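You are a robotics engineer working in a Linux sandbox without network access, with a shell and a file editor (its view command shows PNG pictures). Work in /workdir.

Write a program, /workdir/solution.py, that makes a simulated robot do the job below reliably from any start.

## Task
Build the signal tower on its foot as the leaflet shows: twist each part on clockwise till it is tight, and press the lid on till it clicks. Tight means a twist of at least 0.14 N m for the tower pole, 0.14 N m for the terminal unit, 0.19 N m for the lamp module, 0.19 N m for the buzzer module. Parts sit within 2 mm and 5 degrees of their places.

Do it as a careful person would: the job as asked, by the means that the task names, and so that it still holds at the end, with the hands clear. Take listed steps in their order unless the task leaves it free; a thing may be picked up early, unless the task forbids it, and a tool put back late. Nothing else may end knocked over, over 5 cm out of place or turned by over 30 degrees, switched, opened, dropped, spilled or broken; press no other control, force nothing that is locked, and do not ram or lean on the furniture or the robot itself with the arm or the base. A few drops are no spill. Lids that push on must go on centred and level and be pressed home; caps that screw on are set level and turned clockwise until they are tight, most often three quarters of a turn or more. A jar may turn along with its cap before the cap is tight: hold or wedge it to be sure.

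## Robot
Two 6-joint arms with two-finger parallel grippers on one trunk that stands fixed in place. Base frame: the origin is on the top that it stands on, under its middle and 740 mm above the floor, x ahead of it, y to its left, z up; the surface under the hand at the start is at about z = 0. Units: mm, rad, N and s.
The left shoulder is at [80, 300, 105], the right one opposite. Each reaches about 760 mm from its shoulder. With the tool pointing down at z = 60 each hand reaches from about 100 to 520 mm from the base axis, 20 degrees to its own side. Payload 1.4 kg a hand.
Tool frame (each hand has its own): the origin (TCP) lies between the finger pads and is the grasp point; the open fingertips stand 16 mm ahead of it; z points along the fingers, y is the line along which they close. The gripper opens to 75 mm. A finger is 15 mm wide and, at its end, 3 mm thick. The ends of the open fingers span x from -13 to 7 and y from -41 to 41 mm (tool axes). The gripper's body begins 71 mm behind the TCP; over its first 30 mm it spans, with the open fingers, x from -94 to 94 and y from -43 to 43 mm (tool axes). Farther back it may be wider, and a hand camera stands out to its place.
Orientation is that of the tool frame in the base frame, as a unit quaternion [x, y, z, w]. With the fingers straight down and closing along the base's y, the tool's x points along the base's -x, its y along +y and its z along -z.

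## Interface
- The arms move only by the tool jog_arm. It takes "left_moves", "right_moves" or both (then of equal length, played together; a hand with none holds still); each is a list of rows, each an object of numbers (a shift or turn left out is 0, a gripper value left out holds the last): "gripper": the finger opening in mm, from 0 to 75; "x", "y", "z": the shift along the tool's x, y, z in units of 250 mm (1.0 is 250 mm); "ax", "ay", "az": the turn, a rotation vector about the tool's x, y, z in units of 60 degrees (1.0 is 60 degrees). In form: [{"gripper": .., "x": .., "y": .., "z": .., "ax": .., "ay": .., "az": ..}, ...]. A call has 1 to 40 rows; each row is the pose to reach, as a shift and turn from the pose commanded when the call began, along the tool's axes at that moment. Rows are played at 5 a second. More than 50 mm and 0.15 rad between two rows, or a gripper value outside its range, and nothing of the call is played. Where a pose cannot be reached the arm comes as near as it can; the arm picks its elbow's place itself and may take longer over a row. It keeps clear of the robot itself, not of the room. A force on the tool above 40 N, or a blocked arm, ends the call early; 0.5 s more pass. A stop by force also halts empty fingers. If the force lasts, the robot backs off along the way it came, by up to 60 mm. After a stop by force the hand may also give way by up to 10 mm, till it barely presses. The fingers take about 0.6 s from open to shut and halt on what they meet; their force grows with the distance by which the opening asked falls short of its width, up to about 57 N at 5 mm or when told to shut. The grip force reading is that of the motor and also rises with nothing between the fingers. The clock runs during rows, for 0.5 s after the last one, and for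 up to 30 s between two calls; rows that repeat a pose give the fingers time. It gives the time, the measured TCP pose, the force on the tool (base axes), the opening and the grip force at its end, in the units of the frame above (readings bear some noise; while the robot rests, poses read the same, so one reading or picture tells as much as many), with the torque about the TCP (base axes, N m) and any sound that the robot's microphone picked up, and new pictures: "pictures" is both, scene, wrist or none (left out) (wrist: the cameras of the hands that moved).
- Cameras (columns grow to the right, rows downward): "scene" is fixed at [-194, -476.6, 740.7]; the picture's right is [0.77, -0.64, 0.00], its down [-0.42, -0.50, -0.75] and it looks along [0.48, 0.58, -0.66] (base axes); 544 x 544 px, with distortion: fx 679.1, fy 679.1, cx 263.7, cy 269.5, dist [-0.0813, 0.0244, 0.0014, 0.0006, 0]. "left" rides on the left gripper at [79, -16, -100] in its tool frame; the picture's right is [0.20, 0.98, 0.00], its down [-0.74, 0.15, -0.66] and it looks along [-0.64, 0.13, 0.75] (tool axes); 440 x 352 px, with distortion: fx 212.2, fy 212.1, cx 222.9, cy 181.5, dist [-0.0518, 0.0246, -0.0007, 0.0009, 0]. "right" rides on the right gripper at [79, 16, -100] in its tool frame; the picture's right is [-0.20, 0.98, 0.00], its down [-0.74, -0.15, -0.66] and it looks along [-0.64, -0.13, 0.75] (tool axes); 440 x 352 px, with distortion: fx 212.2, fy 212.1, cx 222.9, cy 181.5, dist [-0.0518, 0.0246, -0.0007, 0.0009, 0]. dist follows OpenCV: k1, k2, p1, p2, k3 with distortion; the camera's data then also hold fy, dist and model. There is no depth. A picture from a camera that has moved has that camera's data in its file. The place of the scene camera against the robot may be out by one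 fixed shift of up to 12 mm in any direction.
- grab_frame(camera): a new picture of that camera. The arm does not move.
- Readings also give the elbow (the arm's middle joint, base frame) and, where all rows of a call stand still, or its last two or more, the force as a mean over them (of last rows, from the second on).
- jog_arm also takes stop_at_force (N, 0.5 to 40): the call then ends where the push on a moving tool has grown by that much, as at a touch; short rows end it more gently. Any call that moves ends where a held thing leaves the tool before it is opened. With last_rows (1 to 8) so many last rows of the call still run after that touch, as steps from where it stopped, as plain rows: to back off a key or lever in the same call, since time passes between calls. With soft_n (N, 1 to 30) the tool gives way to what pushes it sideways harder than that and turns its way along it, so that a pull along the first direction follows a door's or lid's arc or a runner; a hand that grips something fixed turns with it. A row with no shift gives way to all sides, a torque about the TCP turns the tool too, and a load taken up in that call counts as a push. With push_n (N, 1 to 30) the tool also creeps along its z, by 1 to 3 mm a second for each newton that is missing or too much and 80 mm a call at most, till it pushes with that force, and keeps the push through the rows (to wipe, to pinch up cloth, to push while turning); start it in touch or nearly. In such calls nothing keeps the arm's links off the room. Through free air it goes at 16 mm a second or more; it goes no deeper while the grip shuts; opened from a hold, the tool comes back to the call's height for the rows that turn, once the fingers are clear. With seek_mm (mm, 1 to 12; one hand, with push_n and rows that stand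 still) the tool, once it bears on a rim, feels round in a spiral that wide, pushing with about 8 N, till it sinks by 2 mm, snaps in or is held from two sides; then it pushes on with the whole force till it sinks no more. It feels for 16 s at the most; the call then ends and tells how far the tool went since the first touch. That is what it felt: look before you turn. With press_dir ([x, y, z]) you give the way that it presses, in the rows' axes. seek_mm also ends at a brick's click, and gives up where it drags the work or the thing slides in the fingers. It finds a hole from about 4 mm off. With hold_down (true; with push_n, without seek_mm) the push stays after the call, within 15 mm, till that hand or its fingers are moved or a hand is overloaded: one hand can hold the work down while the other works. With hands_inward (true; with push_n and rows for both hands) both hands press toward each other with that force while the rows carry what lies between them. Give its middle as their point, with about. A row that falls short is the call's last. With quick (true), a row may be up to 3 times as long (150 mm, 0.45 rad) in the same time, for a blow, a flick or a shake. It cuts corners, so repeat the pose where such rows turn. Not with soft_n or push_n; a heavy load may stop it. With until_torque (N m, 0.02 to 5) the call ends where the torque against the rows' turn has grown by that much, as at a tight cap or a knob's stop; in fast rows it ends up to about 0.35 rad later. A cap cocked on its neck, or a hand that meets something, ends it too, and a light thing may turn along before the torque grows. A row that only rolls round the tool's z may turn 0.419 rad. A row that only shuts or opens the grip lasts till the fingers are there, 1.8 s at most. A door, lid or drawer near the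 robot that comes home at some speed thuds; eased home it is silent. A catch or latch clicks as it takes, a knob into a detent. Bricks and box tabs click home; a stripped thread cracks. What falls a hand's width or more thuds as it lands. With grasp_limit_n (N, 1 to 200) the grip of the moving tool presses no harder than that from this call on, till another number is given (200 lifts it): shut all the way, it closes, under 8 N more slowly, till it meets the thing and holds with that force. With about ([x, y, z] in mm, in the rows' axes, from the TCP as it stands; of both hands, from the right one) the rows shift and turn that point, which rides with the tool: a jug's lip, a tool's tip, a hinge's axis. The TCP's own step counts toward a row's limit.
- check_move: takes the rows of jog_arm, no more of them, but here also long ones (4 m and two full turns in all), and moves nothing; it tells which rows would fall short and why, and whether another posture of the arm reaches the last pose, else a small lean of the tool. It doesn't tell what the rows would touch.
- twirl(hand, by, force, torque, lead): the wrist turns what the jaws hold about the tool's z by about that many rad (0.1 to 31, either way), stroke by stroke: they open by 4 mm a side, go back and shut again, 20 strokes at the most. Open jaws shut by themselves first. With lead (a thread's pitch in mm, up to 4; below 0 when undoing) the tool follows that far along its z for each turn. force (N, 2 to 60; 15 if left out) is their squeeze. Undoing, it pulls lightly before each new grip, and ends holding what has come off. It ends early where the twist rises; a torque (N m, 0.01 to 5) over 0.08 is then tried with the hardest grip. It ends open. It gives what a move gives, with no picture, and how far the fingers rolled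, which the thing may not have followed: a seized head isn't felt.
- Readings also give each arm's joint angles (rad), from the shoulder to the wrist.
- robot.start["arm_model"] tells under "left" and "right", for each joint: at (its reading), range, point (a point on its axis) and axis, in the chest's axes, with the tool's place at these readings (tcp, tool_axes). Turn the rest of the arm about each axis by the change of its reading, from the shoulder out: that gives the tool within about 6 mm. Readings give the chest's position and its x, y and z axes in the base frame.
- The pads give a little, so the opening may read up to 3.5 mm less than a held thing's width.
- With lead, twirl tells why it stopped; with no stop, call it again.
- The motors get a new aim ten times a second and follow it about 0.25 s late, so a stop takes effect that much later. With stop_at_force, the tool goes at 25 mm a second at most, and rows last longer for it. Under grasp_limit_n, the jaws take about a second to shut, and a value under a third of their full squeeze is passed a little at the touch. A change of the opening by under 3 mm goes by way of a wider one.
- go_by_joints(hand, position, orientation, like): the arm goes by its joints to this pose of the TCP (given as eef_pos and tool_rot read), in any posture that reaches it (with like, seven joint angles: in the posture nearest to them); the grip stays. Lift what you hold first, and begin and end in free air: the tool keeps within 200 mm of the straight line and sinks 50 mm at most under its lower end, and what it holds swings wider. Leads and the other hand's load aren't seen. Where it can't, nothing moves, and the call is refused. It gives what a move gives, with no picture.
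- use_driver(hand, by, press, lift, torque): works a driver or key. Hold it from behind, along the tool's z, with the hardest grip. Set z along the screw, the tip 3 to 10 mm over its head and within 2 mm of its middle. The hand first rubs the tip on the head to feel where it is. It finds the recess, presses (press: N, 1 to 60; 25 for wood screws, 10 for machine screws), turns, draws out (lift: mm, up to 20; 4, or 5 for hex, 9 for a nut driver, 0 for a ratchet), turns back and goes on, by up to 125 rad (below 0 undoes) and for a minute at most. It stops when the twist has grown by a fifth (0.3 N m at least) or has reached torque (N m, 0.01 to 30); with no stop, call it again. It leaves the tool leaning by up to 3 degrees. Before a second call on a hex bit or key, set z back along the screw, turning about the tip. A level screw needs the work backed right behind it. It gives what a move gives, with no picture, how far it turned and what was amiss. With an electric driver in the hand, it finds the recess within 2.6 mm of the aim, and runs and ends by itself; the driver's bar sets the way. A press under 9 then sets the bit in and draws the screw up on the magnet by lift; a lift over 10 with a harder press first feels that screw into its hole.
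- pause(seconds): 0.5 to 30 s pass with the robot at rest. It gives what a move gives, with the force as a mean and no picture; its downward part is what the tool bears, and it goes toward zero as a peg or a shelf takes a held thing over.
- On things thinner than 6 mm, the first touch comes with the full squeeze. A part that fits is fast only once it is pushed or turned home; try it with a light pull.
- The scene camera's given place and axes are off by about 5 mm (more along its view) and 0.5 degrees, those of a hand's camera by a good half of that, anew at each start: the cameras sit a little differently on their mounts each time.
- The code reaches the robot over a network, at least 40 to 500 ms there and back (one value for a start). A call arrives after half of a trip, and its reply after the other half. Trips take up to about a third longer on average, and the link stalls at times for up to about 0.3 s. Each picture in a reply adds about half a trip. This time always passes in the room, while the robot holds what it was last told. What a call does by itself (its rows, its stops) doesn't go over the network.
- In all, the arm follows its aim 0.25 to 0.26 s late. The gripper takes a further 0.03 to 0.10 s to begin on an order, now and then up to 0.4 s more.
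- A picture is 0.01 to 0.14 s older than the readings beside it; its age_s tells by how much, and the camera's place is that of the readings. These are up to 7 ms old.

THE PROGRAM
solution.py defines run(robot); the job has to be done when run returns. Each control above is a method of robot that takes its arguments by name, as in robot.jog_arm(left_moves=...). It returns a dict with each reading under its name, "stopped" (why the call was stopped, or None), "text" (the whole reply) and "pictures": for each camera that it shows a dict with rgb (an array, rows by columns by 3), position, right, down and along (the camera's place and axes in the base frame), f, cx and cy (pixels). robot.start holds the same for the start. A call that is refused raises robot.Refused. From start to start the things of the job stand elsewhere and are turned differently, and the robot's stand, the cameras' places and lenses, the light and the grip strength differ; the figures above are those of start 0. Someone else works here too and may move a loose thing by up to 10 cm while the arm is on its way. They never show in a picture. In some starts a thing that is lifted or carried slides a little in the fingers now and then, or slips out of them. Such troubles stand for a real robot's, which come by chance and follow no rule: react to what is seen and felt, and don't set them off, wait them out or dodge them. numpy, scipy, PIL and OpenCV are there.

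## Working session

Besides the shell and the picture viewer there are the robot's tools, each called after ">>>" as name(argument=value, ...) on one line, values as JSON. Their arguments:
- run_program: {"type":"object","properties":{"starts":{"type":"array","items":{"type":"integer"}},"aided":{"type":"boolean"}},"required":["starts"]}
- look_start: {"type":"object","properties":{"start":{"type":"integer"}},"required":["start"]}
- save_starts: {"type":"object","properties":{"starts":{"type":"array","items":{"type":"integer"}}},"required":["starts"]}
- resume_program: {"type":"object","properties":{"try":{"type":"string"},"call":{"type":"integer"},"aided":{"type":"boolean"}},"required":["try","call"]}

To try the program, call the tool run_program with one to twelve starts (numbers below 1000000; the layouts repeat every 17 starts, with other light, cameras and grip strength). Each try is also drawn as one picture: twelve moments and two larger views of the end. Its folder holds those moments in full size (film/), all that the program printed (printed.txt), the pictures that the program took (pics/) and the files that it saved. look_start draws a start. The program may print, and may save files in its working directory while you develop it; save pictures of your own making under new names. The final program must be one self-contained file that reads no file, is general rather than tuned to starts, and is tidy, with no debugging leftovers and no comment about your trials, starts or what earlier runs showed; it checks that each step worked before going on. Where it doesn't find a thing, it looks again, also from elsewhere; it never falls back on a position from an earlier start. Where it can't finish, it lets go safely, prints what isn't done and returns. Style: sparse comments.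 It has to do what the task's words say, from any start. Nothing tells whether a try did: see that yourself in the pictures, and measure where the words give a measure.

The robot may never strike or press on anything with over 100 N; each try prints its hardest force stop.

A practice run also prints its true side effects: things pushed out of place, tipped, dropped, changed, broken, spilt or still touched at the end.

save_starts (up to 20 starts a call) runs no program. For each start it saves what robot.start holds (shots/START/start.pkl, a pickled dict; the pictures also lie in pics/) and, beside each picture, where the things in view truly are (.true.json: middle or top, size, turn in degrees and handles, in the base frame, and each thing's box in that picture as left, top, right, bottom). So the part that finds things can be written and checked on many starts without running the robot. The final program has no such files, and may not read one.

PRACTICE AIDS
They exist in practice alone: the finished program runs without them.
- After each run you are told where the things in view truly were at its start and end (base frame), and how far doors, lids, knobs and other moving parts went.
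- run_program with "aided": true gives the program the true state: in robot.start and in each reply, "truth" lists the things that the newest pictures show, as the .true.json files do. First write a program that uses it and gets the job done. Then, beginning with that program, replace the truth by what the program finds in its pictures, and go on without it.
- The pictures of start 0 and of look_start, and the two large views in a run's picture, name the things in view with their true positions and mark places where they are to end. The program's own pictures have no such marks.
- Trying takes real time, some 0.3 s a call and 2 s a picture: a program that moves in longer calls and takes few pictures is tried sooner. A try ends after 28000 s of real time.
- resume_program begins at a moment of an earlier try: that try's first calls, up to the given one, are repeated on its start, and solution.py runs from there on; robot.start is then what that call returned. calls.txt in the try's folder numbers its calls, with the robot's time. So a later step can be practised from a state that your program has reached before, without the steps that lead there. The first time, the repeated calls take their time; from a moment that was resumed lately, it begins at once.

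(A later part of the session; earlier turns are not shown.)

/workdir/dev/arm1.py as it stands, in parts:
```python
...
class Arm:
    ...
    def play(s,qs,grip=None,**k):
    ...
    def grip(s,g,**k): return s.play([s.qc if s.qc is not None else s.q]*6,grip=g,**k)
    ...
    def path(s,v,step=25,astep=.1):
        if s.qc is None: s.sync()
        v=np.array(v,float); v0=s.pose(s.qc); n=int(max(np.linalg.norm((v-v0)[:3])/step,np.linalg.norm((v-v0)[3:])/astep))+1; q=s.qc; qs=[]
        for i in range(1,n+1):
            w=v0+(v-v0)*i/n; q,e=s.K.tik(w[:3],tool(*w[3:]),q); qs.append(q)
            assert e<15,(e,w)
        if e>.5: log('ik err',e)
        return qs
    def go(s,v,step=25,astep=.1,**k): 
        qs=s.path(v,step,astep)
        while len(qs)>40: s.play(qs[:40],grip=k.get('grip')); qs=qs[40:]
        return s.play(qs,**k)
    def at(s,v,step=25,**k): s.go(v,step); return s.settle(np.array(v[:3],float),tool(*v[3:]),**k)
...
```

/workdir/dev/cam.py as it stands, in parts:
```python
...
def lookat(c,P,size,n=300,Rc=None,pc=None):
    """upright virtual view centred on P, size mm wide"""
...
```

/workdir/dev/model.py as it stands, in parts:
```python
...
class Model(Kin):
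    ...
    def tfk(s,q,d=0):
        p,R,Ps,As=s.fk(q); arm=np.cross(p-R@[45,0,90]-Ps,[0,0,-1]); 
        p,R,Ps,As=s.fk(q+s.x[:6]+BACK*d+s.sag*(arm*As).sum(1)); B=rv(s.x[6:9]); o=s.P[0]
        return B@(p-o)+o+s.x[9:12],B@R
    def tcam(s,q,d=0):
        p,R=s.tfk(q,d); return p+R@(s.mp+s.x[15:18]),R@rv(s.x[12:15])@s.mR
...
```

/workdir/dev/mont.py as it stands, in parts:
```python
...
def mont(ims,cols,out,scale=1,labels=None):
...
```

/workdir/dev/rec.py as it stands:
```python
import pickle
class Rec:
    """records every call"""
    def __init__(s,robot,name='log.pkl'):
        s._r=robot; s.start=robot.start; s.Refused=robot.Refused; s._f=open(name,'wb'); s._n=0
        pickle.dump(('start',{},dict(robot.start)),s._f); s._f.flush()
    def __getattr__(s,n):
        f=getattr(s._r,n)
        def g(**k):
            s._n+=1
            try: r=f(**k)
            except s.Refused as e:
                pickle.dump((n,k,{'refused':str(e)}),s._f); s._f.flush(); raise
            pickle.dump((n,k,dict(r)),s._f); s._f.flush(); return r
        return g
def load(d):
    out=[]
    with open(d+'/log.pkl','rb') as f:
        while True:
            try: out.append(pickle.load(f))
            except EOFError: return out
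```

```bash
cd /workdir; cat runs/017_start0/out.txt; rm -f dev/v.png; python3 dev/pics.py '017*' left 3 1.2; cat dev/pics.py
```

```text
down hand -69 [171.2  67.9  18.6] Tz 0.01 F [-0.3  0.9 -0.2] g74.8| [173.0, 64.0, 8.0] 167.0 0
grip hand -69 [171.6  68.1  18.6] Tz 0.0 F [0.3 0.8 0.1] g48.1| [173.0, 64.0, 8.0] 167.0 0
[  1.36  -4.09 -10.63]
up hand -69 [174.1  62.2 147.6] Tz 0.04 F [-1.1  0.3 -2.5] g48.1| [176.0, 58.0, 137.0] 167.0 1
[  1.9   -4.15 -10.59]
over hand -34 [300.4 120.7 284.6] Tz 0.01 F [-0.2 -0.8  0.2] g48.1| [305.0, 118.0, 274.0] -159.0 0
calls 17
z268 hand -34 [294.8 123.2 269.3] Tz -0.01 F [ 1.7 -0.3  3.5] g48.1| [299.0, 121.0, 259.0] -159.0 1
z264 hand -34 [296.  122.6 265.9] Tz 0.02 F [ 0.7 -1.6  3.9] g48.1| [300.0, 120.0, 255.0] -159.0 1
z260 hand -34 [295.9 122.3 265.2] Tz -0.01 F [ 1.9 -1.   4.8] g48.1| [300.0, 119.0, 255.0] -159.0 0
   > heard: snap
z256 hand -34 [295.3 122.9 263.8] Tz 0.0 F [ 0.8 -1.4  6.6] g48.1| [300.0, 120.0, 254.0] -159.0 1
z252 hand -34 [295.4 123.2 263.5] Tz 0.02 F [-0.5 -0.5  8.4] g48.1| [300.0, 120.0, 254.0] -159.0 1
z248 hand -34 [295.6 122.6 263.1] Tz 0.02 F [-0.9  0.3  8.1] g48.1| [300.0, 120.0, 254.0] -159.0 1
z244 hand -34 [295.7 122.9 262.1] Tz 0.06 F [-2.4  1.1  9.7] g48.1| [301.0, 120.0, 254.0] -159.0 0
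z240 hand -34 [295.8 122.8 262.3] Tz 0.04 F [-2.1  1.4 10.5] g48.1| [301.0, 120.0, 254.0] -159.0 0
z236 hand -34 [296.1 122.6 262.2] Tz 0.07 F [-2.3  1.4 11.2] g48.1| [301.0, 119.0, 254.0] -159.0 0
z232 hand -34 [295.8 122.9 261.3] Tz 0.09 F [-3.7  2.6 13.4] g48.1| [301.0, 119.0, 254.0] -159.0 0
open hand -34 [296.3 121.9 235. ] Tz 0.02 F [ 0.9 -0.4  0.3] g75.0| [300.0, 120.0, 254.0] -159.0 0
end hand -35 [302.7 116.6 302.4] Tz -0.01 F [-2.1  0.6 -2.4] g75.0| [300.0, 120.0, 254.0] -159.0 0
7
import sys; sys.path.insert(0,'/workdir/dev')
from rec import *; from mont import *
import glob
d=glob.glob('/workdir/runs/'+sys.argv[1])[0]; cams=sys.argv[2].split(','); cols=int(sys.argv[3]); sc=float(sys.argv[4]); sel=eval('np.s_['+sys.argv[5]+']') if len(sys.argv)>5 else slice(None)
ims=[];lab=[]
for i,(n,k,r) in enumerate(load(d)):
    for c,p in r.get('pictures',{}).items():
        if c in cams and i: ims.append((p['rgb'][::-1,::-1,::-1] if c!='scene' else p['rgb'][:,:,::-1]).copy()); lab.append(f'{i} {c}')
ix=np.arange(len(ims))[sel]
mont([ims[i] for i in ix],cols,'/workdir/dev/v.png',sc,[lab[i] for i in ix]); print(len(ims))
```

View /workdir/dev/v.png

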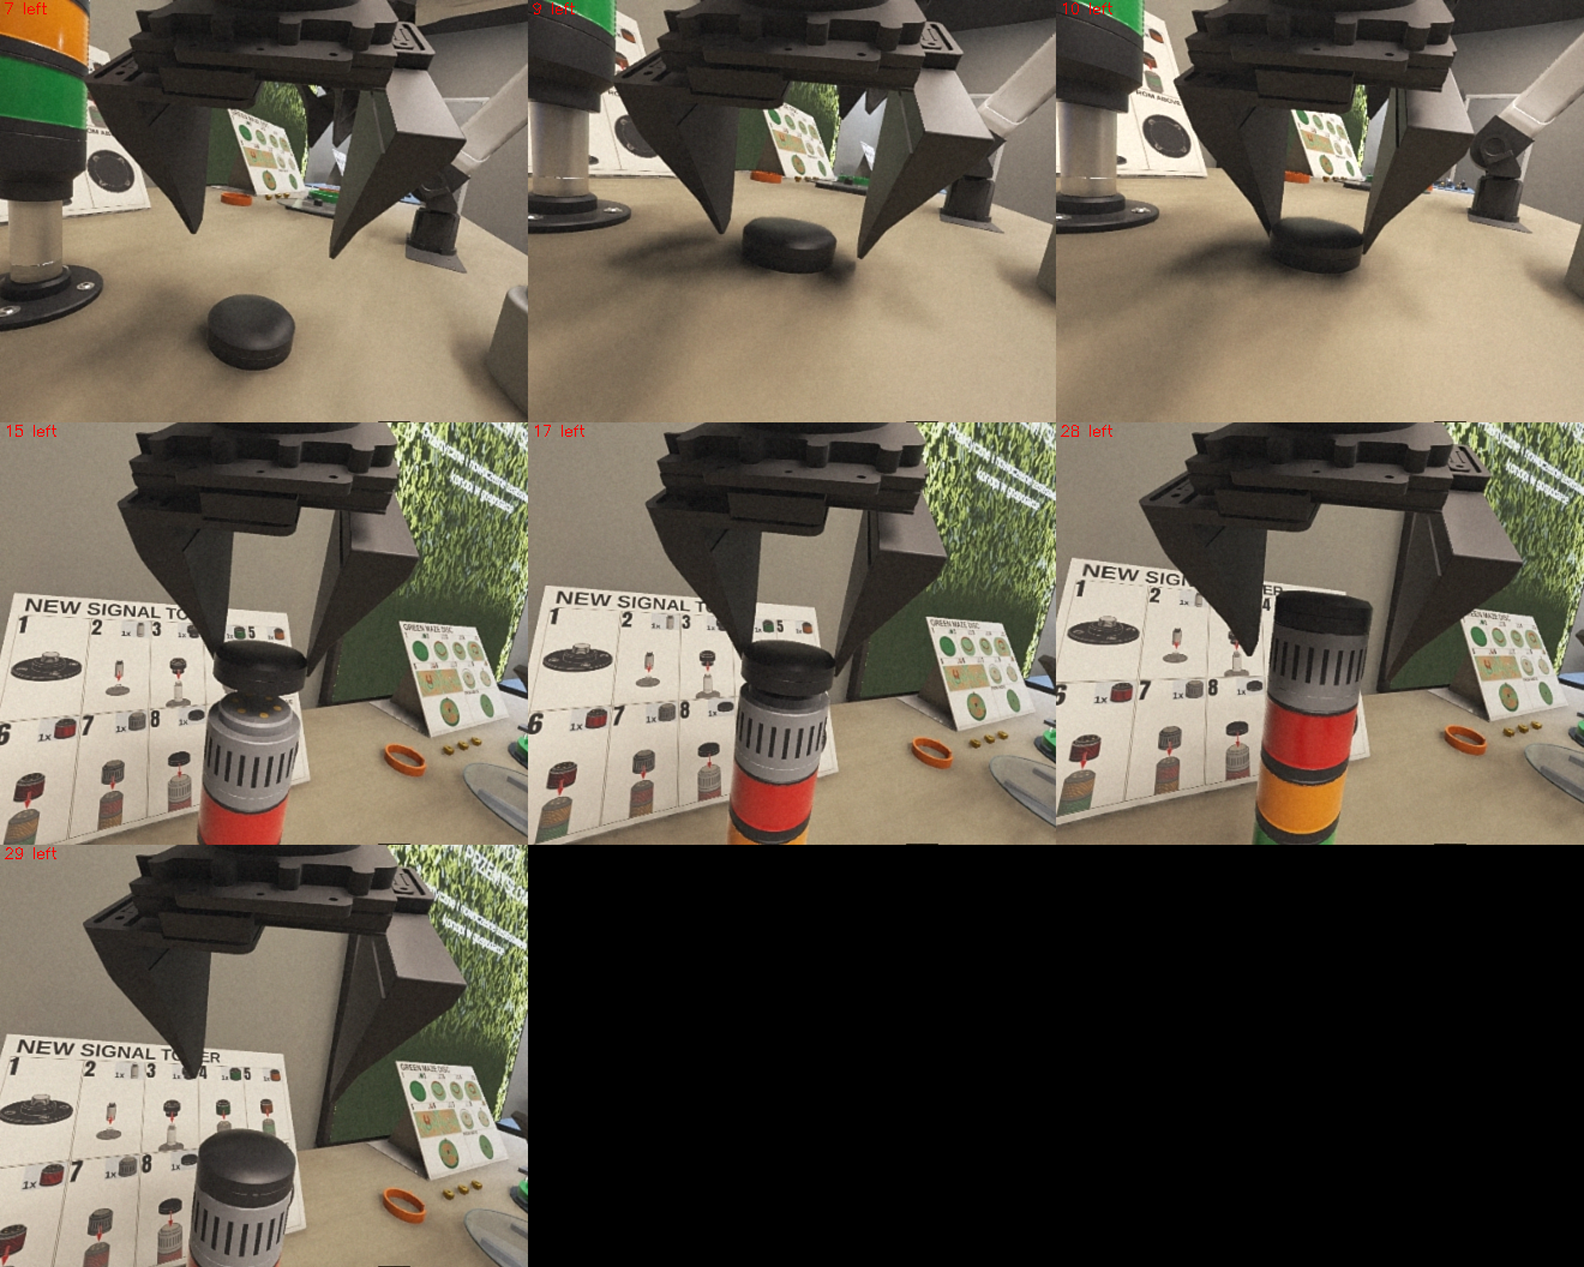

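```bash
cd /workdir; python3 -c "
import pickle,numpy as np
np.set_printoptions(suppress=True,precision=4,linewidth=200)
S=pickle.load(open('shots/0/start.pkl','rb'))
print([k for k in S])
for h in ('left','right'):
  for k,v in S['arm_model'][h].items(): print(h,k,np.array(v).tolist())
p=S['pictures']['left']; print({k:v for k,v in p.items() if k!='rgb'})
import json
for t in json.load(open('shots/0/pics/000_scene.true.json'))['things']: print(t)
"; cat dev/rec.py dev/cam.py dev/mont.py
cat > solution.py <<'E'
import sys; sys.path.insert(0,'/workdir/dev')
from arm1 import *
def run(robot):
    robot=Rec(robot); a=Arm(robot,'left'); b=Arm(robot,'right')
    a.go([330,200,140,0,.6]); b.go([300,-200,170,1.0,.6]); b.go([280,-130,170,1.45,.9])
    for v in ([320,130,150,0,.6],[320,130,150,0,0],[300,130,150,-1.5,.6],[330,200,150,.6,.6]):
        a.at(v); b.play([b.qc]*2,pictures='both')
    a.go([330,150,150,0,.6]); a.grip(24); b.play([b.qc]*2,pictures='both')
    b.go([300,-200,200,1.8,.9]); b.play([b.qc]*2,pictures='both')
    b.go([330,-100,250,1.9,1.1]); b.play([b.qc]*2,pictures='both')
E
```

```text
['stopped', 'text', 'time_s', 'left_eef_pos', 'left_tool_rot', 'left_force', 'left_torque', 'left_finger_gap', 'left_grip_force', 'left_joint angles', 'left_elbow', 'right_eef_pos', 'right_tool_rot', 'right_force', 'right_torque', 'right_finger_gap', 'right_grip_force', 'right_joint angles', 'right_elbow', 'chest position', 'chest axes', 'pictures', 'arm_model']
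left at [0.01047, 0.43354, 0.0, 1.33919, 1.3734, 1.55806, 0.01344]
left range [[-2.58309, 3.01942], [-1.53589, 2.05949], [0.0, 0.0], [0.03491, 3.05433], [-1.53589, 1.53589], [0.03491, 3.10669], [-2.05949, 2.05949]]
left point [[60.0, 300.0, -40.9], [80.0, 299.8, 0.0], [80.0, 299.8, 0.0], [190.9, 298.6, 239.6], [442.9, 296.0, 249.3], [482.1, 295.6, 175.1], [442.4, 295.6, 140.0]]
left axis [[0.0, 0.0, -1.0], [0.0104, 0.9999, 0.0], [0.0, 0.0, 0.0], [0.0104, 0.9999, 0.0], [0.0104, 0.9999, 0.0], [0.9999, -0.0104, -0.0046], [0.0047, 0.0127, 0.9999]]
left slides [False, False, False, False, False, False, False]
left tcp [397.8, 293.8, 9.2]
left tool_axes [[-1.0, -0.0031, 0.0048], [-0.0031, 0.9999, -0.0126], [-0.0047, -0.0127, -0.9999]]
right at [0.01012, 0.44035, 0.0, 1.28701, 1.42646, 1.5591, 0.01536]
right range [[-2.58309, 3.01942], [-1.53589, 2.05949], [0.0, 0.0], [0.03491, 3.05433], [-1.53589, 1.53589], [0.03491, 3.10669], [-2.05949, 2.05949]]
right point [[60.0, -300.0, -40.9], [80.0, -299.8, 0.0], [80.0, -299.8, 0.0], [192.5, -298.6, 238.9], [443.9, -296.1, 259.9], [482.5, -295.7, 185.4], [442.5, -295.7, 150.6]]
right axis [[0.0, 0.0, 1.0], [-0.0101, 1.0, 0.0], [0.0, 0.0, 0.0], [-0.0101, 1.0, 0.0], [-0.0101, 1.0, 0.0], [-0.9999, -0.0101, 0.0122], [-0.0123, 0.0116, -0.9999]]
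right slides [False, False, False, False, False, False, False]
right tcp [396.9, -294.0, 20.2]
right tool_axes [[-0.9999, 0.0053, 0.0124], [0.0055, 0.9999, 0.0116], [-0.0123, 0.0116, -0.9999]]
{'position': array([319.4, 278.3, 215.3]), 'right': array([-0.2069,  0.9783, -0.0111]), 'down': array([0.7404, 0.1639, 0.652 ]), 'along': array([ 0.6397,  0.1266, -0.7582]), 'f': 212.2, 'cx': 222.9, 'cy': 181.5, 'fy': 212.1, 'dist': array([-0.0518,  0.0246, -0.0007,  0.0009,  0.    ]), 'model': 'radial', 'age_s': 0.094}
{'name': 'tower pole', 'centre': [246.0, 40.0, 30.0], 'size': [25.0, 25.0, 59.0], 'yaw': 21.0, 'tilt': 0, 'foot_top_z': [0.0, 59.0], 'box': [261, 312, 279, 351]}
{'name': 'terminal unit', 'centre': [174.0, 167.0, 21.0], 'size': [50.0, 50.0, 42.0], 'yaw': 10.0, 'tilt': 0, 'foot_top_z': [0.0, 42.0], 'box': [162, 292, 196, 328]}
{'name': 'lamp module', 'centre': [388.0, -105.0, 21.0], 'size': [50.0, 50.0, 42.0], 'yaw': -7.0, 'tilt': 0, 'foot_top_z': [0.0, 42.0], 'box': [392, 325, 419, 368]}
{'name': 'lamp module', 'centre': [374.0, 284.0, 21.0], 'size': [50.0, 50.0, 42.0], 'yaw': -103.0, 'tilt': 0, 'foot_top_z': [0.0, 42.0], 'box': [221, 207, 250, 241]}
{'name': 'lamp module', 'centre': [191.0, -132.0, 21.0], 'size': [50.0, 50.0, 42.0], 'yaw': 40.0, 'tilt': 0, 'foot_top_z': [0.0, 42.0], 'box': [303, 408, 345, 457]}
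{'name': 'buzzer module', 'centre': [374.0, 54.0, 21.0], 'size': [50.0, 50.0, 42.0], 'yaw': -136.0, 'tilt': 0, 'foot_top_z': [0.0, 42.0], 'box': [310, 273, 344, 312]}
{'name': 'tower lid', 'centre': [173.0, 64.0, 8.0], 'size': [50.0, 50.0, 16.0], 'yaw': 167.0, 'tilt': 0, 'foot_top_z': [0.0, 17.0], 'box': [203, 341, 238, 373]}
{'name': 'small maze ring', 'centre': [456.0, -311.0, 9.0], 'size': [76.0, 74.0, 18.0], 'yaw': -30.0, 'tilt': 0, 'foot_top_z': [0.0, 19.0], 'box': [529, 387, 549, 436]}
{'name': 'brass nut', 'centre': [445.0, -450.0, 8.0], 'size': [20.0, 20.0, 15.0], 'yaw': -90.0, 'tilt': 0, 'foot_top_z': [0.0, 15.0]}
{'name': 'clear cover', 'centre': [295.0, -430.0, 22.0], 'size': [203.0, 203.0, 19.0], 'yaw': -70.0, 'tilt': 0, 'foot_top_z': [12.0, 31.0], 'box': [481, 472, 548, 553]}
{'name': 'cover rest', 'centre': [295.0, -430.0, 6.0], 'size': [120.0, 120.0, 12.0], 'yaw': -90.0, 'tilt': 0, 'foot_top_z': [0.0, 12.0], 'box': [496, 499, 547, 553]}
{'name': 'leaflet', 'centre': [569.0, 120.0, 133.0], 'size': [420.0, 193.0, 265.0], 'yaw': -90.0, 'tilt': 0, 'foot_top_z': [0.0, 265.0], 'box': [263, 44, 538, 305]}
{'name': 'ring binder', 'centre': [530.0, 620.0, 159.0], 'size': [78.0, 285.0, 318.0], 'yaw': -90.0, 'tilt': 0, 'foot_top_z': [0.0, 318.0], 'box': [109, -15, 255, 161]}
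{'name': 'leaflet', 'centre': [591.0, -680.0, 133.0], 'size': [420.0, 193.0, 265.0], 'yaw': -90.0, 'tilt': 0, 'foot_top_z': [0.0, 265.0]}
import pickle
class Rec:
    """records every call"""
    def __init__(s,robot,name='log.pkl'):
        s._r=robot; s.start=robot.start; s.Refused=robot.Refused; s._f=open(name,'wb'); s._n=0
        pickle.dump(('start',{},dict(robot.start)),s._f); s._f.flush()
    def __getattr__(s,n):
        f=getattr(s._r,n)
        def g(**k):
            s._n+=1
            try: r=f(**k)
            except s.Refused as e:
                pickle.dump((n,k,{'refused':str(e)}),s._f); s._f.flush(); raise
            pickle.dump((n,k,dict(r)),s._f); s._f.flush(); return r
        return g
def load(d):
    out=[]
    with open(d+'/log.pkl','rb') as f:
        while True:
            try: out.append(pickle.load(f))
            except EOFError: return out
import numpy as np, cv2
def proj(c,P,Rc=None,pc=None):
    Rc=np.array([c['right'],c['down'],c['along']]).T if Rc is None else Rc
    pc=np.array(c['position']) if pc is None else pc
    X=(np.asarray(P,float)-pc)@Rc
    x=X[...,0]/X[...,2]; y=X[...,1]/X[...,2]; r2=x*x+y*y
    k1,k2,p1,p2,k3=c['dist']; d=1+r2*(k1+r2*(k2+r2*k3))
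    return np.stack([c['f']*(x*d+2*p1*x*y+p2*(r2+2*x*x))+c['cx'],c['fy']*(y*d+p1*(r2+2*y*y)+2*p2*x*y)+c['cy']],-1),X[...,2]
def lookat(c,P,size,n=300,Rc=None,pc=None):
    """upright virtual view centred on P, size mm wide"""
    pc=np.array(c['position']) if pc is None else pc
    a=np.array(P,float)-pc; a/=np.linalg.norm(a); r=np.cross(a,[0,0,1]); r/=np.linalg.norm(r); d=np.cross(a,r)
    u=(np.arange(n)-n/2+.5)*size/n
    G=np.array(P)+u[None,:,None]*r+u[:,None,None]*d
    uv,_=proj(c,G,Rc,pc)
    return cv2.remap(c['rgb'][:,:,::-1].copy(),uv[...,0].astype('f4'),uv[...,1].astype('f4'),cv2.INTER_CUBIC)
import cv2,numpy as np,sys,glob
def mont(ims,cols,out,scale=1,labels=None):
    h=max(i.shape[0] for i in ims); w=max(i.shape[1] for i in ims)
    rows=(len(ims)+cols-1)//cols
    M=np.zeros((rows*h,cols*w,3),np.uint8)
    for k,i in enumerate(ims):
        y,x=k//cols*h,k%cols*w
        M[y:y+i.shape[0],x:x+i.shape[1]]=i
        if labels: cv2.putText(M,str(labels[k]),(x+3,y+int(14/scale)),0,0.5/scale,(0,0,255),max(1,int(1/scale)))
    if scale!=1: M=cv2.resize(M,None,fx=scale,fy=scale,interpolation=cv2.INTER_AREA if scale<1 else cv2.INTER_CUBIC)
    cv2.imwrite(out,M)
if __name__=='__main__':
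    fs=sys.argv[3:]
    mont([cv2.imread(f) for f in fs],int(sys.argv[1]),'/workdir/dev/v.png',float(sys.argv[2]),[f.split('/')[-1][:-4] for f in fs])
```

>>> run_program(starts=[0], aided=true)

```text
start 0: the program crashed; ended at 46 s after 20 calls; force stops 0; side effects: none; picture: runs/018_start0/film.png
truly, at the start (base frame, mm): tower pole middle [246.0, 40.0, 30.0], turned 21.0 degrees; terminal unit middle [174.0, 167.0, 21.0], turned 10.0 degrees; lamp module middle [388.0, -105.0, 21.0], turned -7.0 degrees; lamp module middle [374.0, 284.0, 21.0], turned -103.0 degrees; lamp module middle [191.0, -132.0, 21.0], turned 40.0 degrees; buzzer module middle [374.0, 54.0, 21.0], turned -136.0 degrees; tower lid middle [173.0, 64.0, 8.0], turned 167.0 degrees; small maze ring middle [456.0, -311.0, 9.0], turned -30.0 degrees; brass nut middle [445.0, -450.0, 8.0], turned -90.0 degrees; clear cover middle [295.0, -430.0, 22.0], turned -70.0 degrees; cover rest middle [295.0, -430.0, 6.0], turned -90.0 degrees; leaflet middle [569.0, 120.0, 133.0], turned -90.0 degrees; ring binder middle [530.0, 620.0, 159.0], turned -90.0 degrees; leaflet middle [591.0, -680.0, 133.0], turned -90.0 degrees
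truly, at the end (base frame, mm): tower pole middle [246.0, 40.0, 30.0], turned 21.0 degrees; terminal unit middle [174.0, 167.0, 21.0], turned 10.0 degrees; lamp module middle [388.0, -105.0, 21.0], turned -7.0 degrees; lamp module middle [374.0, 284.0, 21.0], turned -103.0 degrees; lamp module middle [191.0, -132.0, 21.0], turned 40.0 degrees; buzzer module middle [374.0, 54.0, 21.0], turned -136.0 degrees; tower lid middle [173.0, 64.0, 8.0], turned 167.0 degrees; leaflet middle [569.0, 120.0, 133.0], turned -90.0 degrees; small maze ring middle [456.0, -311.0, 9.0], turned -30.0 degrees; clear cover middle [295.0, -430.0, 22.0], turned -70.0 degrees; cover rest middle [295.0, -430.0, 6.0], turned -90.0 degrees
Traceback (most recent call last):
  File "solution.py", line 9, in run
    b.go([300,-200,200,1.8,.9]); b.play([b.qc]*2,pictures='both')
    ~~~~^^^^^^^^^^^^^^^^^^^^^^^
  File "/workdir/dev/arm1.py", line 60, in go
    qs=s.path(v,step,astep)
  File "/workdir/dev/arm1.py", line 56, in path
    assert e<15,(e,w)
           ^^^^
AssertionError: (np.float64(21.081423088608346), array([ 295.  , -182.5 ,  192.5 ,    1.71,    0.9 ]))
```

```bash
cd /workdir; python3 - <<'E'
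import pickle,numpy as np
from scipy.spatial.transform import Rotation as Rot
np.set_printoptions(suppress=True,precision=3,linewidth=200)
for st in (0,1,5,11,16):
  S=pickle.load(open(f'shots/{st}/start.pkl','rb'))
  for h in ('left','right'):
    m=S['arm_model'][h]; P=np.array(m['point'])+S['chest position']; A=np.array(m['axis']); q=np.array(m['at']); R=np.array(m['tool_axes']).T
    W=P[5]+A[5]*((P[6]-P[5])@A[5]); f=P[4]-P[3]
    print(st,h,P[0],np.linalg.norm((P[1]-P[0])[:2]).round(2),P[1][2],np.linalg.norm(P[3]-P[1]).round(2),np.linalg.norm(f).round(2),(np.arctan2(np.hypot(*f[:2]),f[2])-q[1]-q[3]).round(4),np.linalg.norm(W-P[4]).round(2),R.T@(m['tcp']+np.array(S['chest position'])-W),np.array(S[h+'_eef_pos'])-m['tcp']-S['chest position'],S[h+'_eef_pos'])
E
cat > dev/hand1.py <<'E'
import sys; sys.path.insert(0,'/workdir/dev')
from model import *; from rec import *; from cam import *; from mont import *
L=load('/workdir/runs/018_start0'); S=L[0][2]; IDX=[0,1,3,4,5,6]; K={}
for h in('left','right'):
    K[h]=Model(S['arm_model'][h],np.array([0,0,105.])); K[h].x,K[h].mp,K[h].mR=pickle.load(open('/workdir/dev/cal0.pkl','rb'))[h]
ims=[]
SPH=eval(open('/workdir/dev/sph.txt').read())
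for n,k,r in L[1:]:
    if 'right' not in r.get('pictures',{}): continue
    c=r['pictures']['right']; pc,Rc=K['right'].tcam(np.array(r['right_joint angles'])[IDX]); q=np.array(r['left_joint angles'])[IDX]; p,R=K['left'].tfk(q); g=r['left_finger_gap']
    ctr=p+R@[0,0,-90]; size=380; N=560
    im=lookat(c,ctr,size,N,Rc,pc); im=(255*(im/255.)**.6).astype('u1')
    a=ctr-pc; D=np.linalg.norm(a); a/=D; rr=np.cross(a,[0,0,1]); rr/=np.linalg.norm(rr); d=np.cross(a,rr)
    def pr(X): v=X-pc; s=D/(v@a)*N/size; return (int(v@rr*s+N/2),int(v@d*s+N/2)),s
    if len(sys.argv)<2:
      for x in range(-100,101,50):
        for z in range(-200,1,50): cv2.circle(im,pr(p+R@[x,0,z])[0],2,(0,0,255) if x==0 else (0,255,255),-1)
      for y in (-100,-50,50,100):
        for z in range(-200,1,50): cv2.circle(im,pr(p+R@[-44,y,z])[0],2,(255,100,0),-1)
    else:
      for x,y,z,rad,f in SPH:
        for sg in ((1,-1) if f else (1,)):
          u,s=pr(p+R@[x,sg*(y+(g/2 if f==1 else 0)),z]); cv2.circle(im,u,int(rad*s),(0,255,0) if f==1 else (0,200,255),1)
    ims.append(im)
mont(ims,3,'/workdir/dev/v.png')
E
echo "[]" > dev/sph.txt; rm -f dev/v.png; python3 dev/hand1.py
```

```text
0 left [ 60.  299.9  64.1] 20.0 105.0 264.02 252.2 -0.2404 74.02 [ 43.979   0.02  166.304] [ 0.1 -0.  -0.2] [397.9, 293.7, 114.0]
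0 right [  60.  -300.1   64.1] 20.0 105.0 264.07 252.29 -0.2399 74.02 [ 43.985  -0.076 166.257] [0.  0.1 0.1] [396.9, -294.0, 125.3]
1 left [ 59.8 299.9  64.1] 20.0 105.0 264.04 252.23 -0.2401 74.06 [ 44.022   0.065 166.205] [0.3 0.2 0. ] [397.6, 294.6, 117.4]
1 right [  59.8 -300.1   64.1] 20.0 105.0 264.0 252.22 -0.2405 73.99 [ 44.02   -0.097 166.302] [0.3 0.3 0. ] [398.1, -294.9, 125.1]
5 left [ 59.9 300.   64.1] 20.0 105.0 264.04 252.29 -0.2403 74.01 [ 43.953   0.081 166.316] [ 0.2 -0.1  0.3] [398.0, 293.9, 126.6]
5 right [  59.9 -300.    64.1] 20.0 105.0 264.0 252.29 -0.2401 74.01 [ 44.018   0.002 166.293] [0.2 0.  0. ] [397.6, -294.0, 124.9]
11 left [ 60.  300.1  64. ] 20.0 104.9 264.03 252.21 -0.2403 74.01 [ 44.      0.047 166.376] [ 0.2 -0.1  0.2] [307.5, 294.3, 177.6]
11 right [  60.  -299.9   64. ] 20.0 104.9 264.01 252.28 -0.2404 74.0 [ 44.048  -0.026 166.379] [0. 0. 0.] [397.7, -294.7, 124.7]
16 left [ 60.  300.1  64.2] 20.0 105.1 264.0 252.26 -0.2403 73.93 [ 44.061   0.023 166.364] [-0.1 -0.2  0. ] [397.7, 293.2, 117.8]
16 right [  60.  -299.9   64.2] 20.0 105.1 264.06 252.28 -0.24 74.0 [ 43.949   0.067 166.294] [ 0.  -0.2 -0.3] [397.6, -294.0, 124.7]
```

View /workdir/dev/v.png

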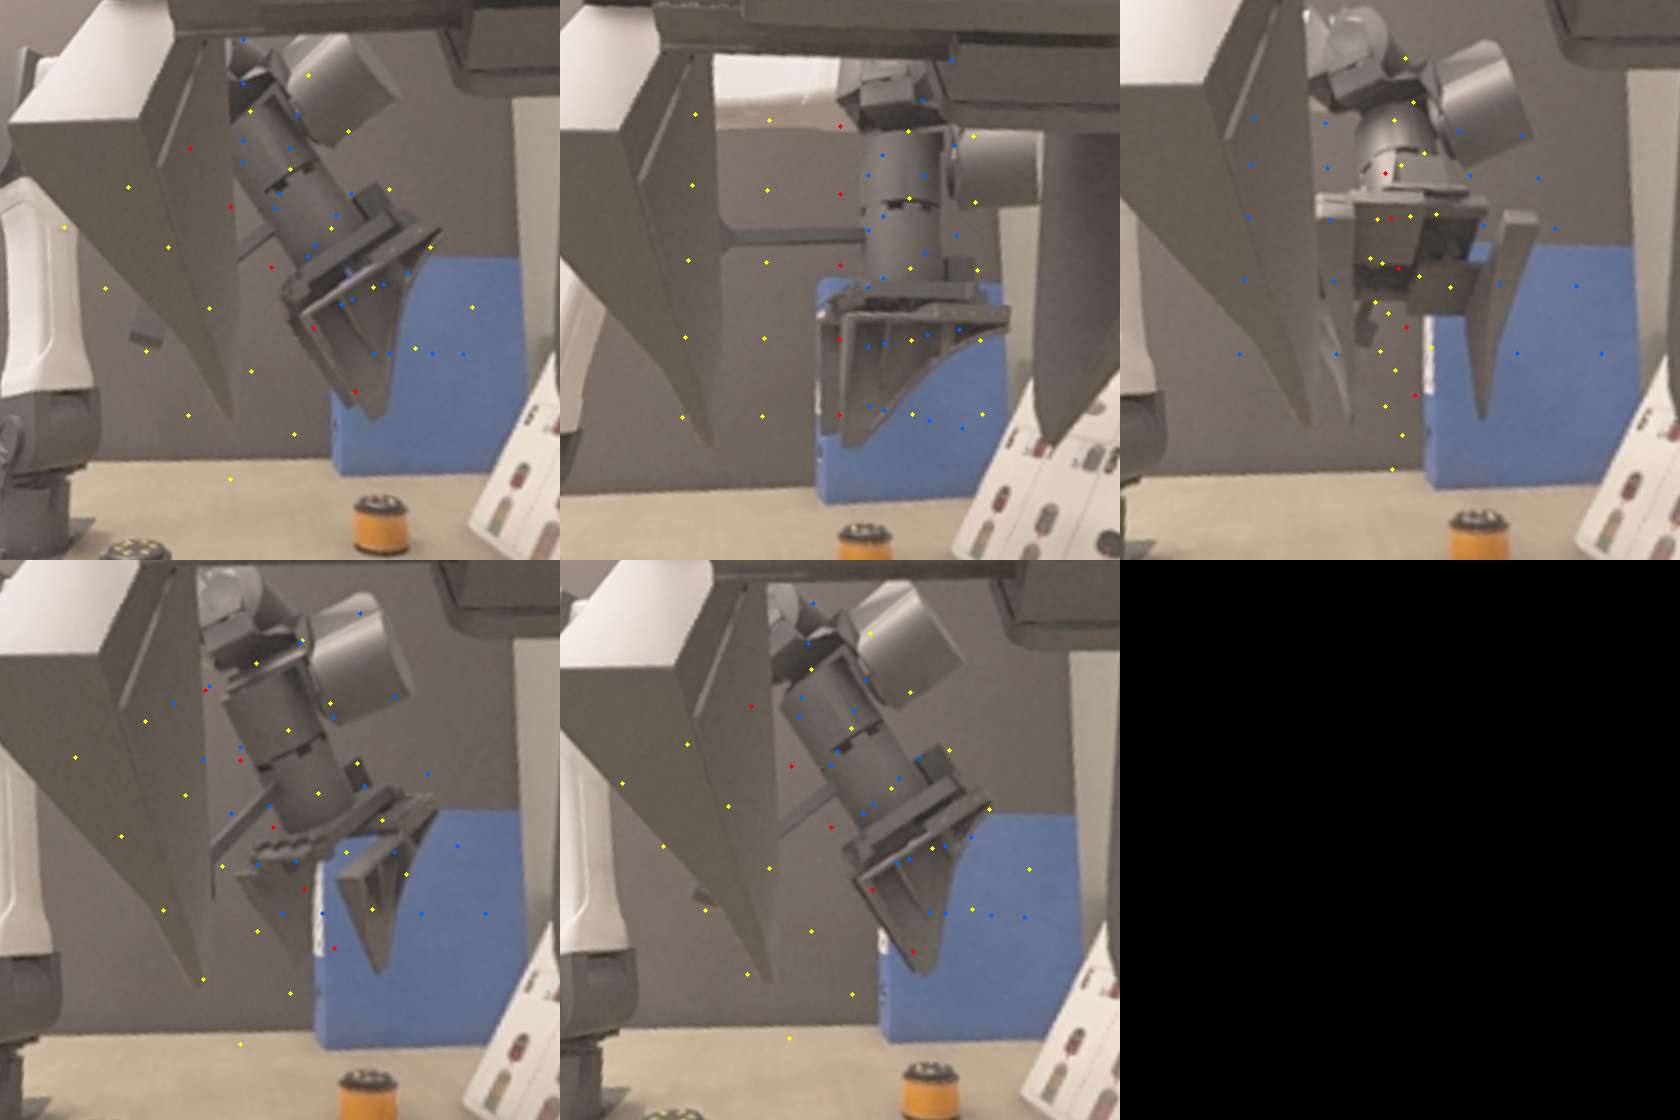

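```bash
cd /workdir; cat > solution.py <<'E'
import sys; sys.path.insert(0,'/workdir/dev')
from arm1 import *
def run(robot):
    robot=Rec(robot); a=Arm(robot,'left'); b=Arm(robot,'right')
    a.go([330,200,140,0,.6]); b.go([300,-200,190,1.0,.8]); b.go([270,-110,230,1.3,1.0])
    for v in ([340,130,100,0,0],[340,130,110,0,.6],[260,240,110,1.2,.3],[260,150,110,-1.5,.3]):
        a.at(v); b.play([b.qc]*2,pictures='both')
E
```

```text
(no output)
```

>>> run_program(starts=[0])

```text
start 0: the program ran to its end; ended at 42 s after 17 calls; force stops 0; side effects: none; picture: runs/019_start0/film.png
truly, at the start (base frame, mm): tower pole middle [246.0, 40.0, 30.0], turned 21.0 degrees; terminal unit middle [174.0, 167.0, 21.0], turned 10.0 degrees; lamp module middle [388.0, -105.0, 21.0], turned -7.0 degrees; lamp module middle [374.0, 284.0, 21.0], turned -103.0 degrees; lamp module middle [191.0, -132.0, 21.0], turned 40.0 degrees; buzzer module middle [374.0, 54.0, 21.0], turned -136.0 degrees; tower lid middle [173.0, 64.0, 8.0], turned 167.0 degrees; small maze ring middle [456.0, -311.0, 9.0], turned -30.0 degrees; brass nut middle [445.0, -450.0, 8.0], turned -90.0 degrees; clear cover middle [295.0, -430.0, 22.0], turned -70.0 degrees; cover rest middle [295.0, -430.0, 6.0], turned -90.0 degrees; leaflet middle [569.0, 120.0, 133.0], turned -90.0 degrees; ring binder middle [530.0, 620.0, 159.0], turned -90.0 degrees; leaflet middle [591.0, -680.0, 133.0], turned -90.0 degrees
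truly, at the end (base frame, mm): tower pole middle [246.0, 40.0, 30.0], turned 21.0 degrees; terminal unit middle [174.0, 167.0, 21.0], turned 10.0 degrees; lamp module middle [374.0, 284.0, 21.0], turned -103.0 degrees; lamp module middle [191.0, -132.0, 21.0], turned 40.0 degrees; buzzer module middle [374.0, 54.0, 21.0], turned -136.0 degrees; tower lid middle [173.0, 64.0, 8.0], turned 167.0 degrees; leaflet middle [569.0, 120.0, 133.0], turned -90.0 degrees; small maze ring middle [456.0, -311.0, 9.0], turned -30.0 degrees; clear cover middle [295.0, -430.0, 22.0], turned -70.0 degrees; cover rest middle [295.0, -430.0, 6.0], turned -90.0 degrees
```

```bash
cd /workdir; sed -i 's/018_start0/019_start0/; s/N=560/N=700/; s/mont(ims,3/mont(ims,2/' dev/hand1.py; rm -f dev/v.png; python3 dev/hand1.py; cat runs/019*/out.txt
```

```text
(no output)
```

View /workdir/dev/v.png

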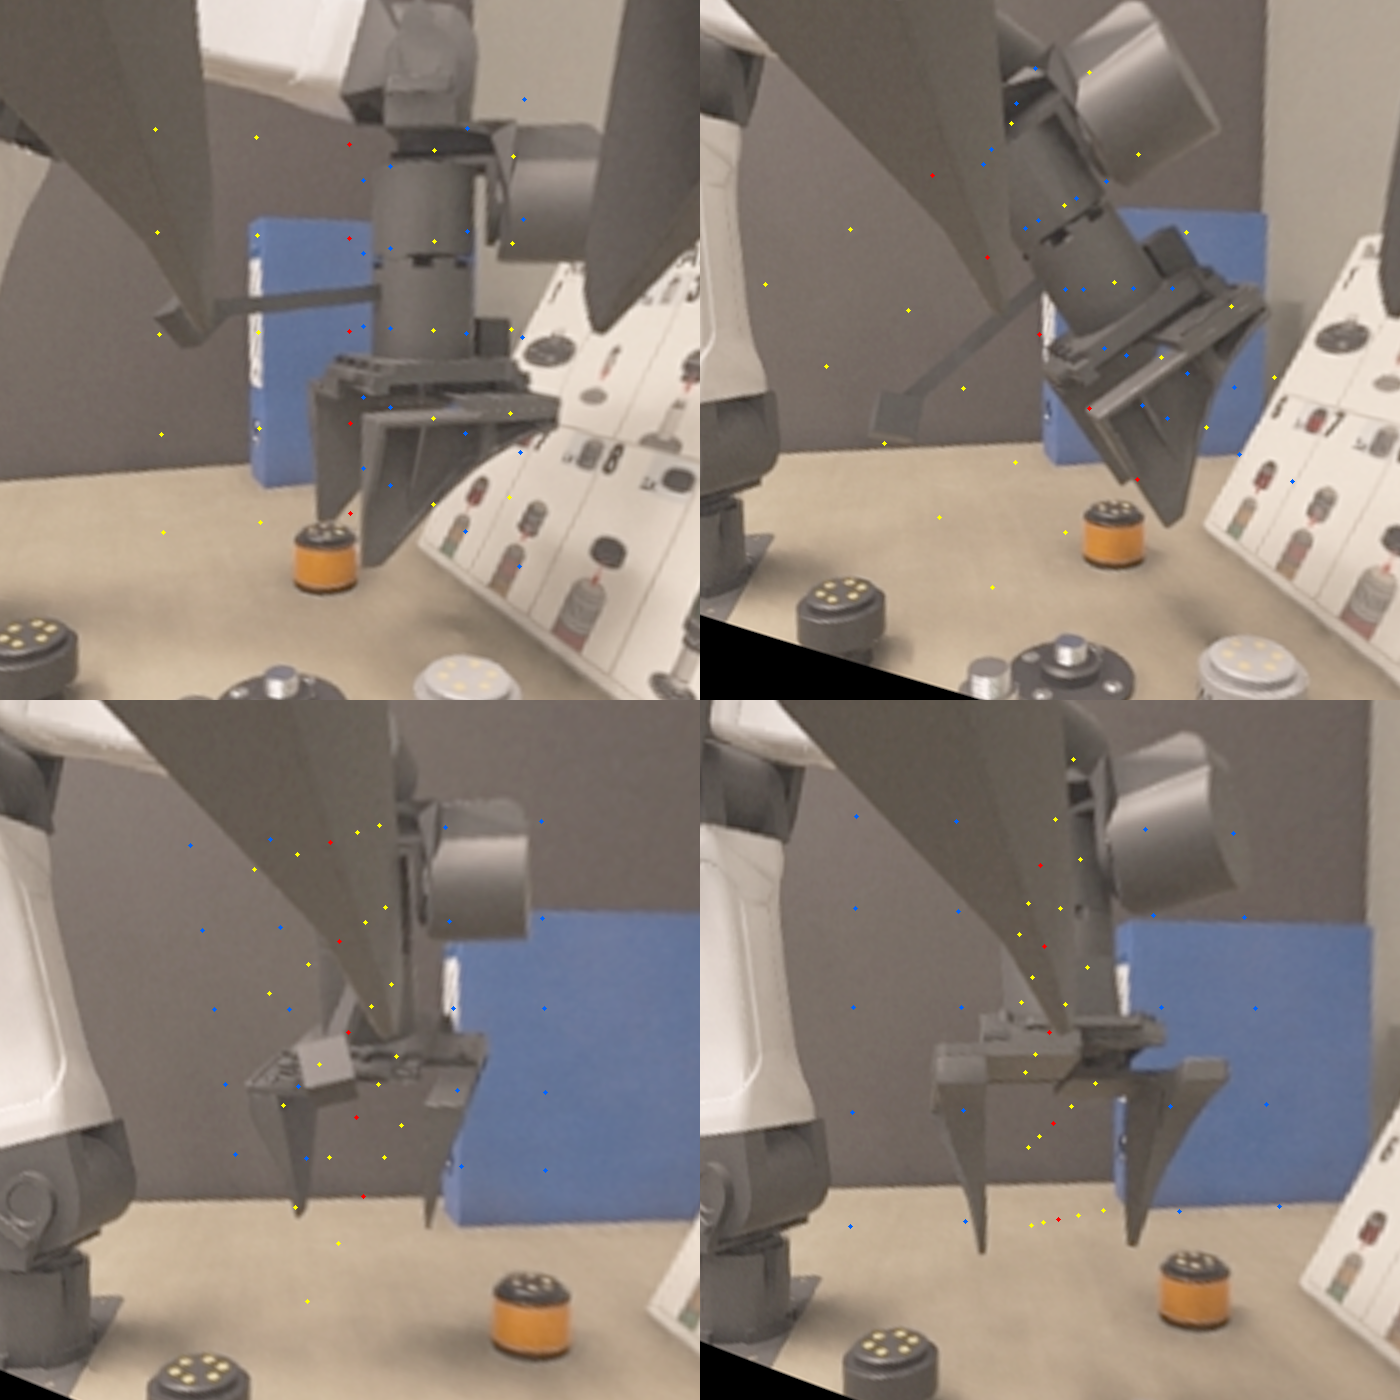

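>>> save_starts(starts=[17,34,51,28,45,1003,2005,3001])

```text
shots/17: start.pkl, pics/000_scene.true.json, pics/000_right.true.json, pics/000_left.true.json
shots/34: start.pkl, pics/000_scene.true.json, pics/000_right.true.json, pics/000_left.true.json
shots/51: start.pkl, pics/000_scene.true.json, pics/000_right.true.json, pics/000_left.true.json
shots/28: start.pkl, pics/000_scene.true.json, pics/000_right.true.json, pics/000_left.true.json
shots/45: start.pkl, pics/000_scene.true.json, pics/000_right.true.json, pics/000_left.true.json
shots/1003: start.pkl, pics/000_scene.true.json, pics/000_right.true.json, pics/000_left.true.json
shots/2005: start.pkl, pics/000_scene.true.json, pics/000_right.true.json, pics/000_left.true.json
shots/3001: start.pkl, pics/000_scene.true.json, pics/000_right.true.json, pics/000_left.true.json
```

```bash
cd /workdir; head -c 900 runs/019_start0/calls.txt; ls runs/019_start0 runs/019_start0/pics | head -20; python3 - <<'E'
import sys; sys.path.insert(0,'dev')
from mont import *
import pickle
ims=[];lab=[]
for st in list(range(17))+[17,34,51,28,45,1003,2005,3001]:
    S=pickle.load(open(f'shots/{st}/start.pkl','rb')); ims.append(S['pictures']['scene']['rgb'][:,:,::-1].copy()); lab.append(f'{st} ({st%17})')
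mont(ims,5,'dev/v.png',.66,lab)
E
```

```text
1 0.8 s go_by_joints
2 2.8 s jog_arm
3 3.5 s go_by_joints
4 6.8 s jog_arm
5 8.4 s jog_arm
6 10.2 s jog_arm
7 14.2 s jog_arm
8 15.1 s jog_arm
9 17.0 s jog_arm
10 21.0 s jog_arm
11 22.0 s jog_arm
12 25.3 s jog_arm
13 29.3 s jog_arm
14 30.3 s jog_arm
15 36.6 s jog_arm
16 40.6 s jog_arm
17 41.6 s jog_arm
runs/019_start0:
calls.txt
film
film.png
log.pkl
out.txt
pics
printed.txt
solution.py

runs/019_start0/pics:
000_left.json
000_left.png
000_right.json
000_right.png
000_scene.json
000_scene.png
010_right.json
010_right.png
010_scene.json
```

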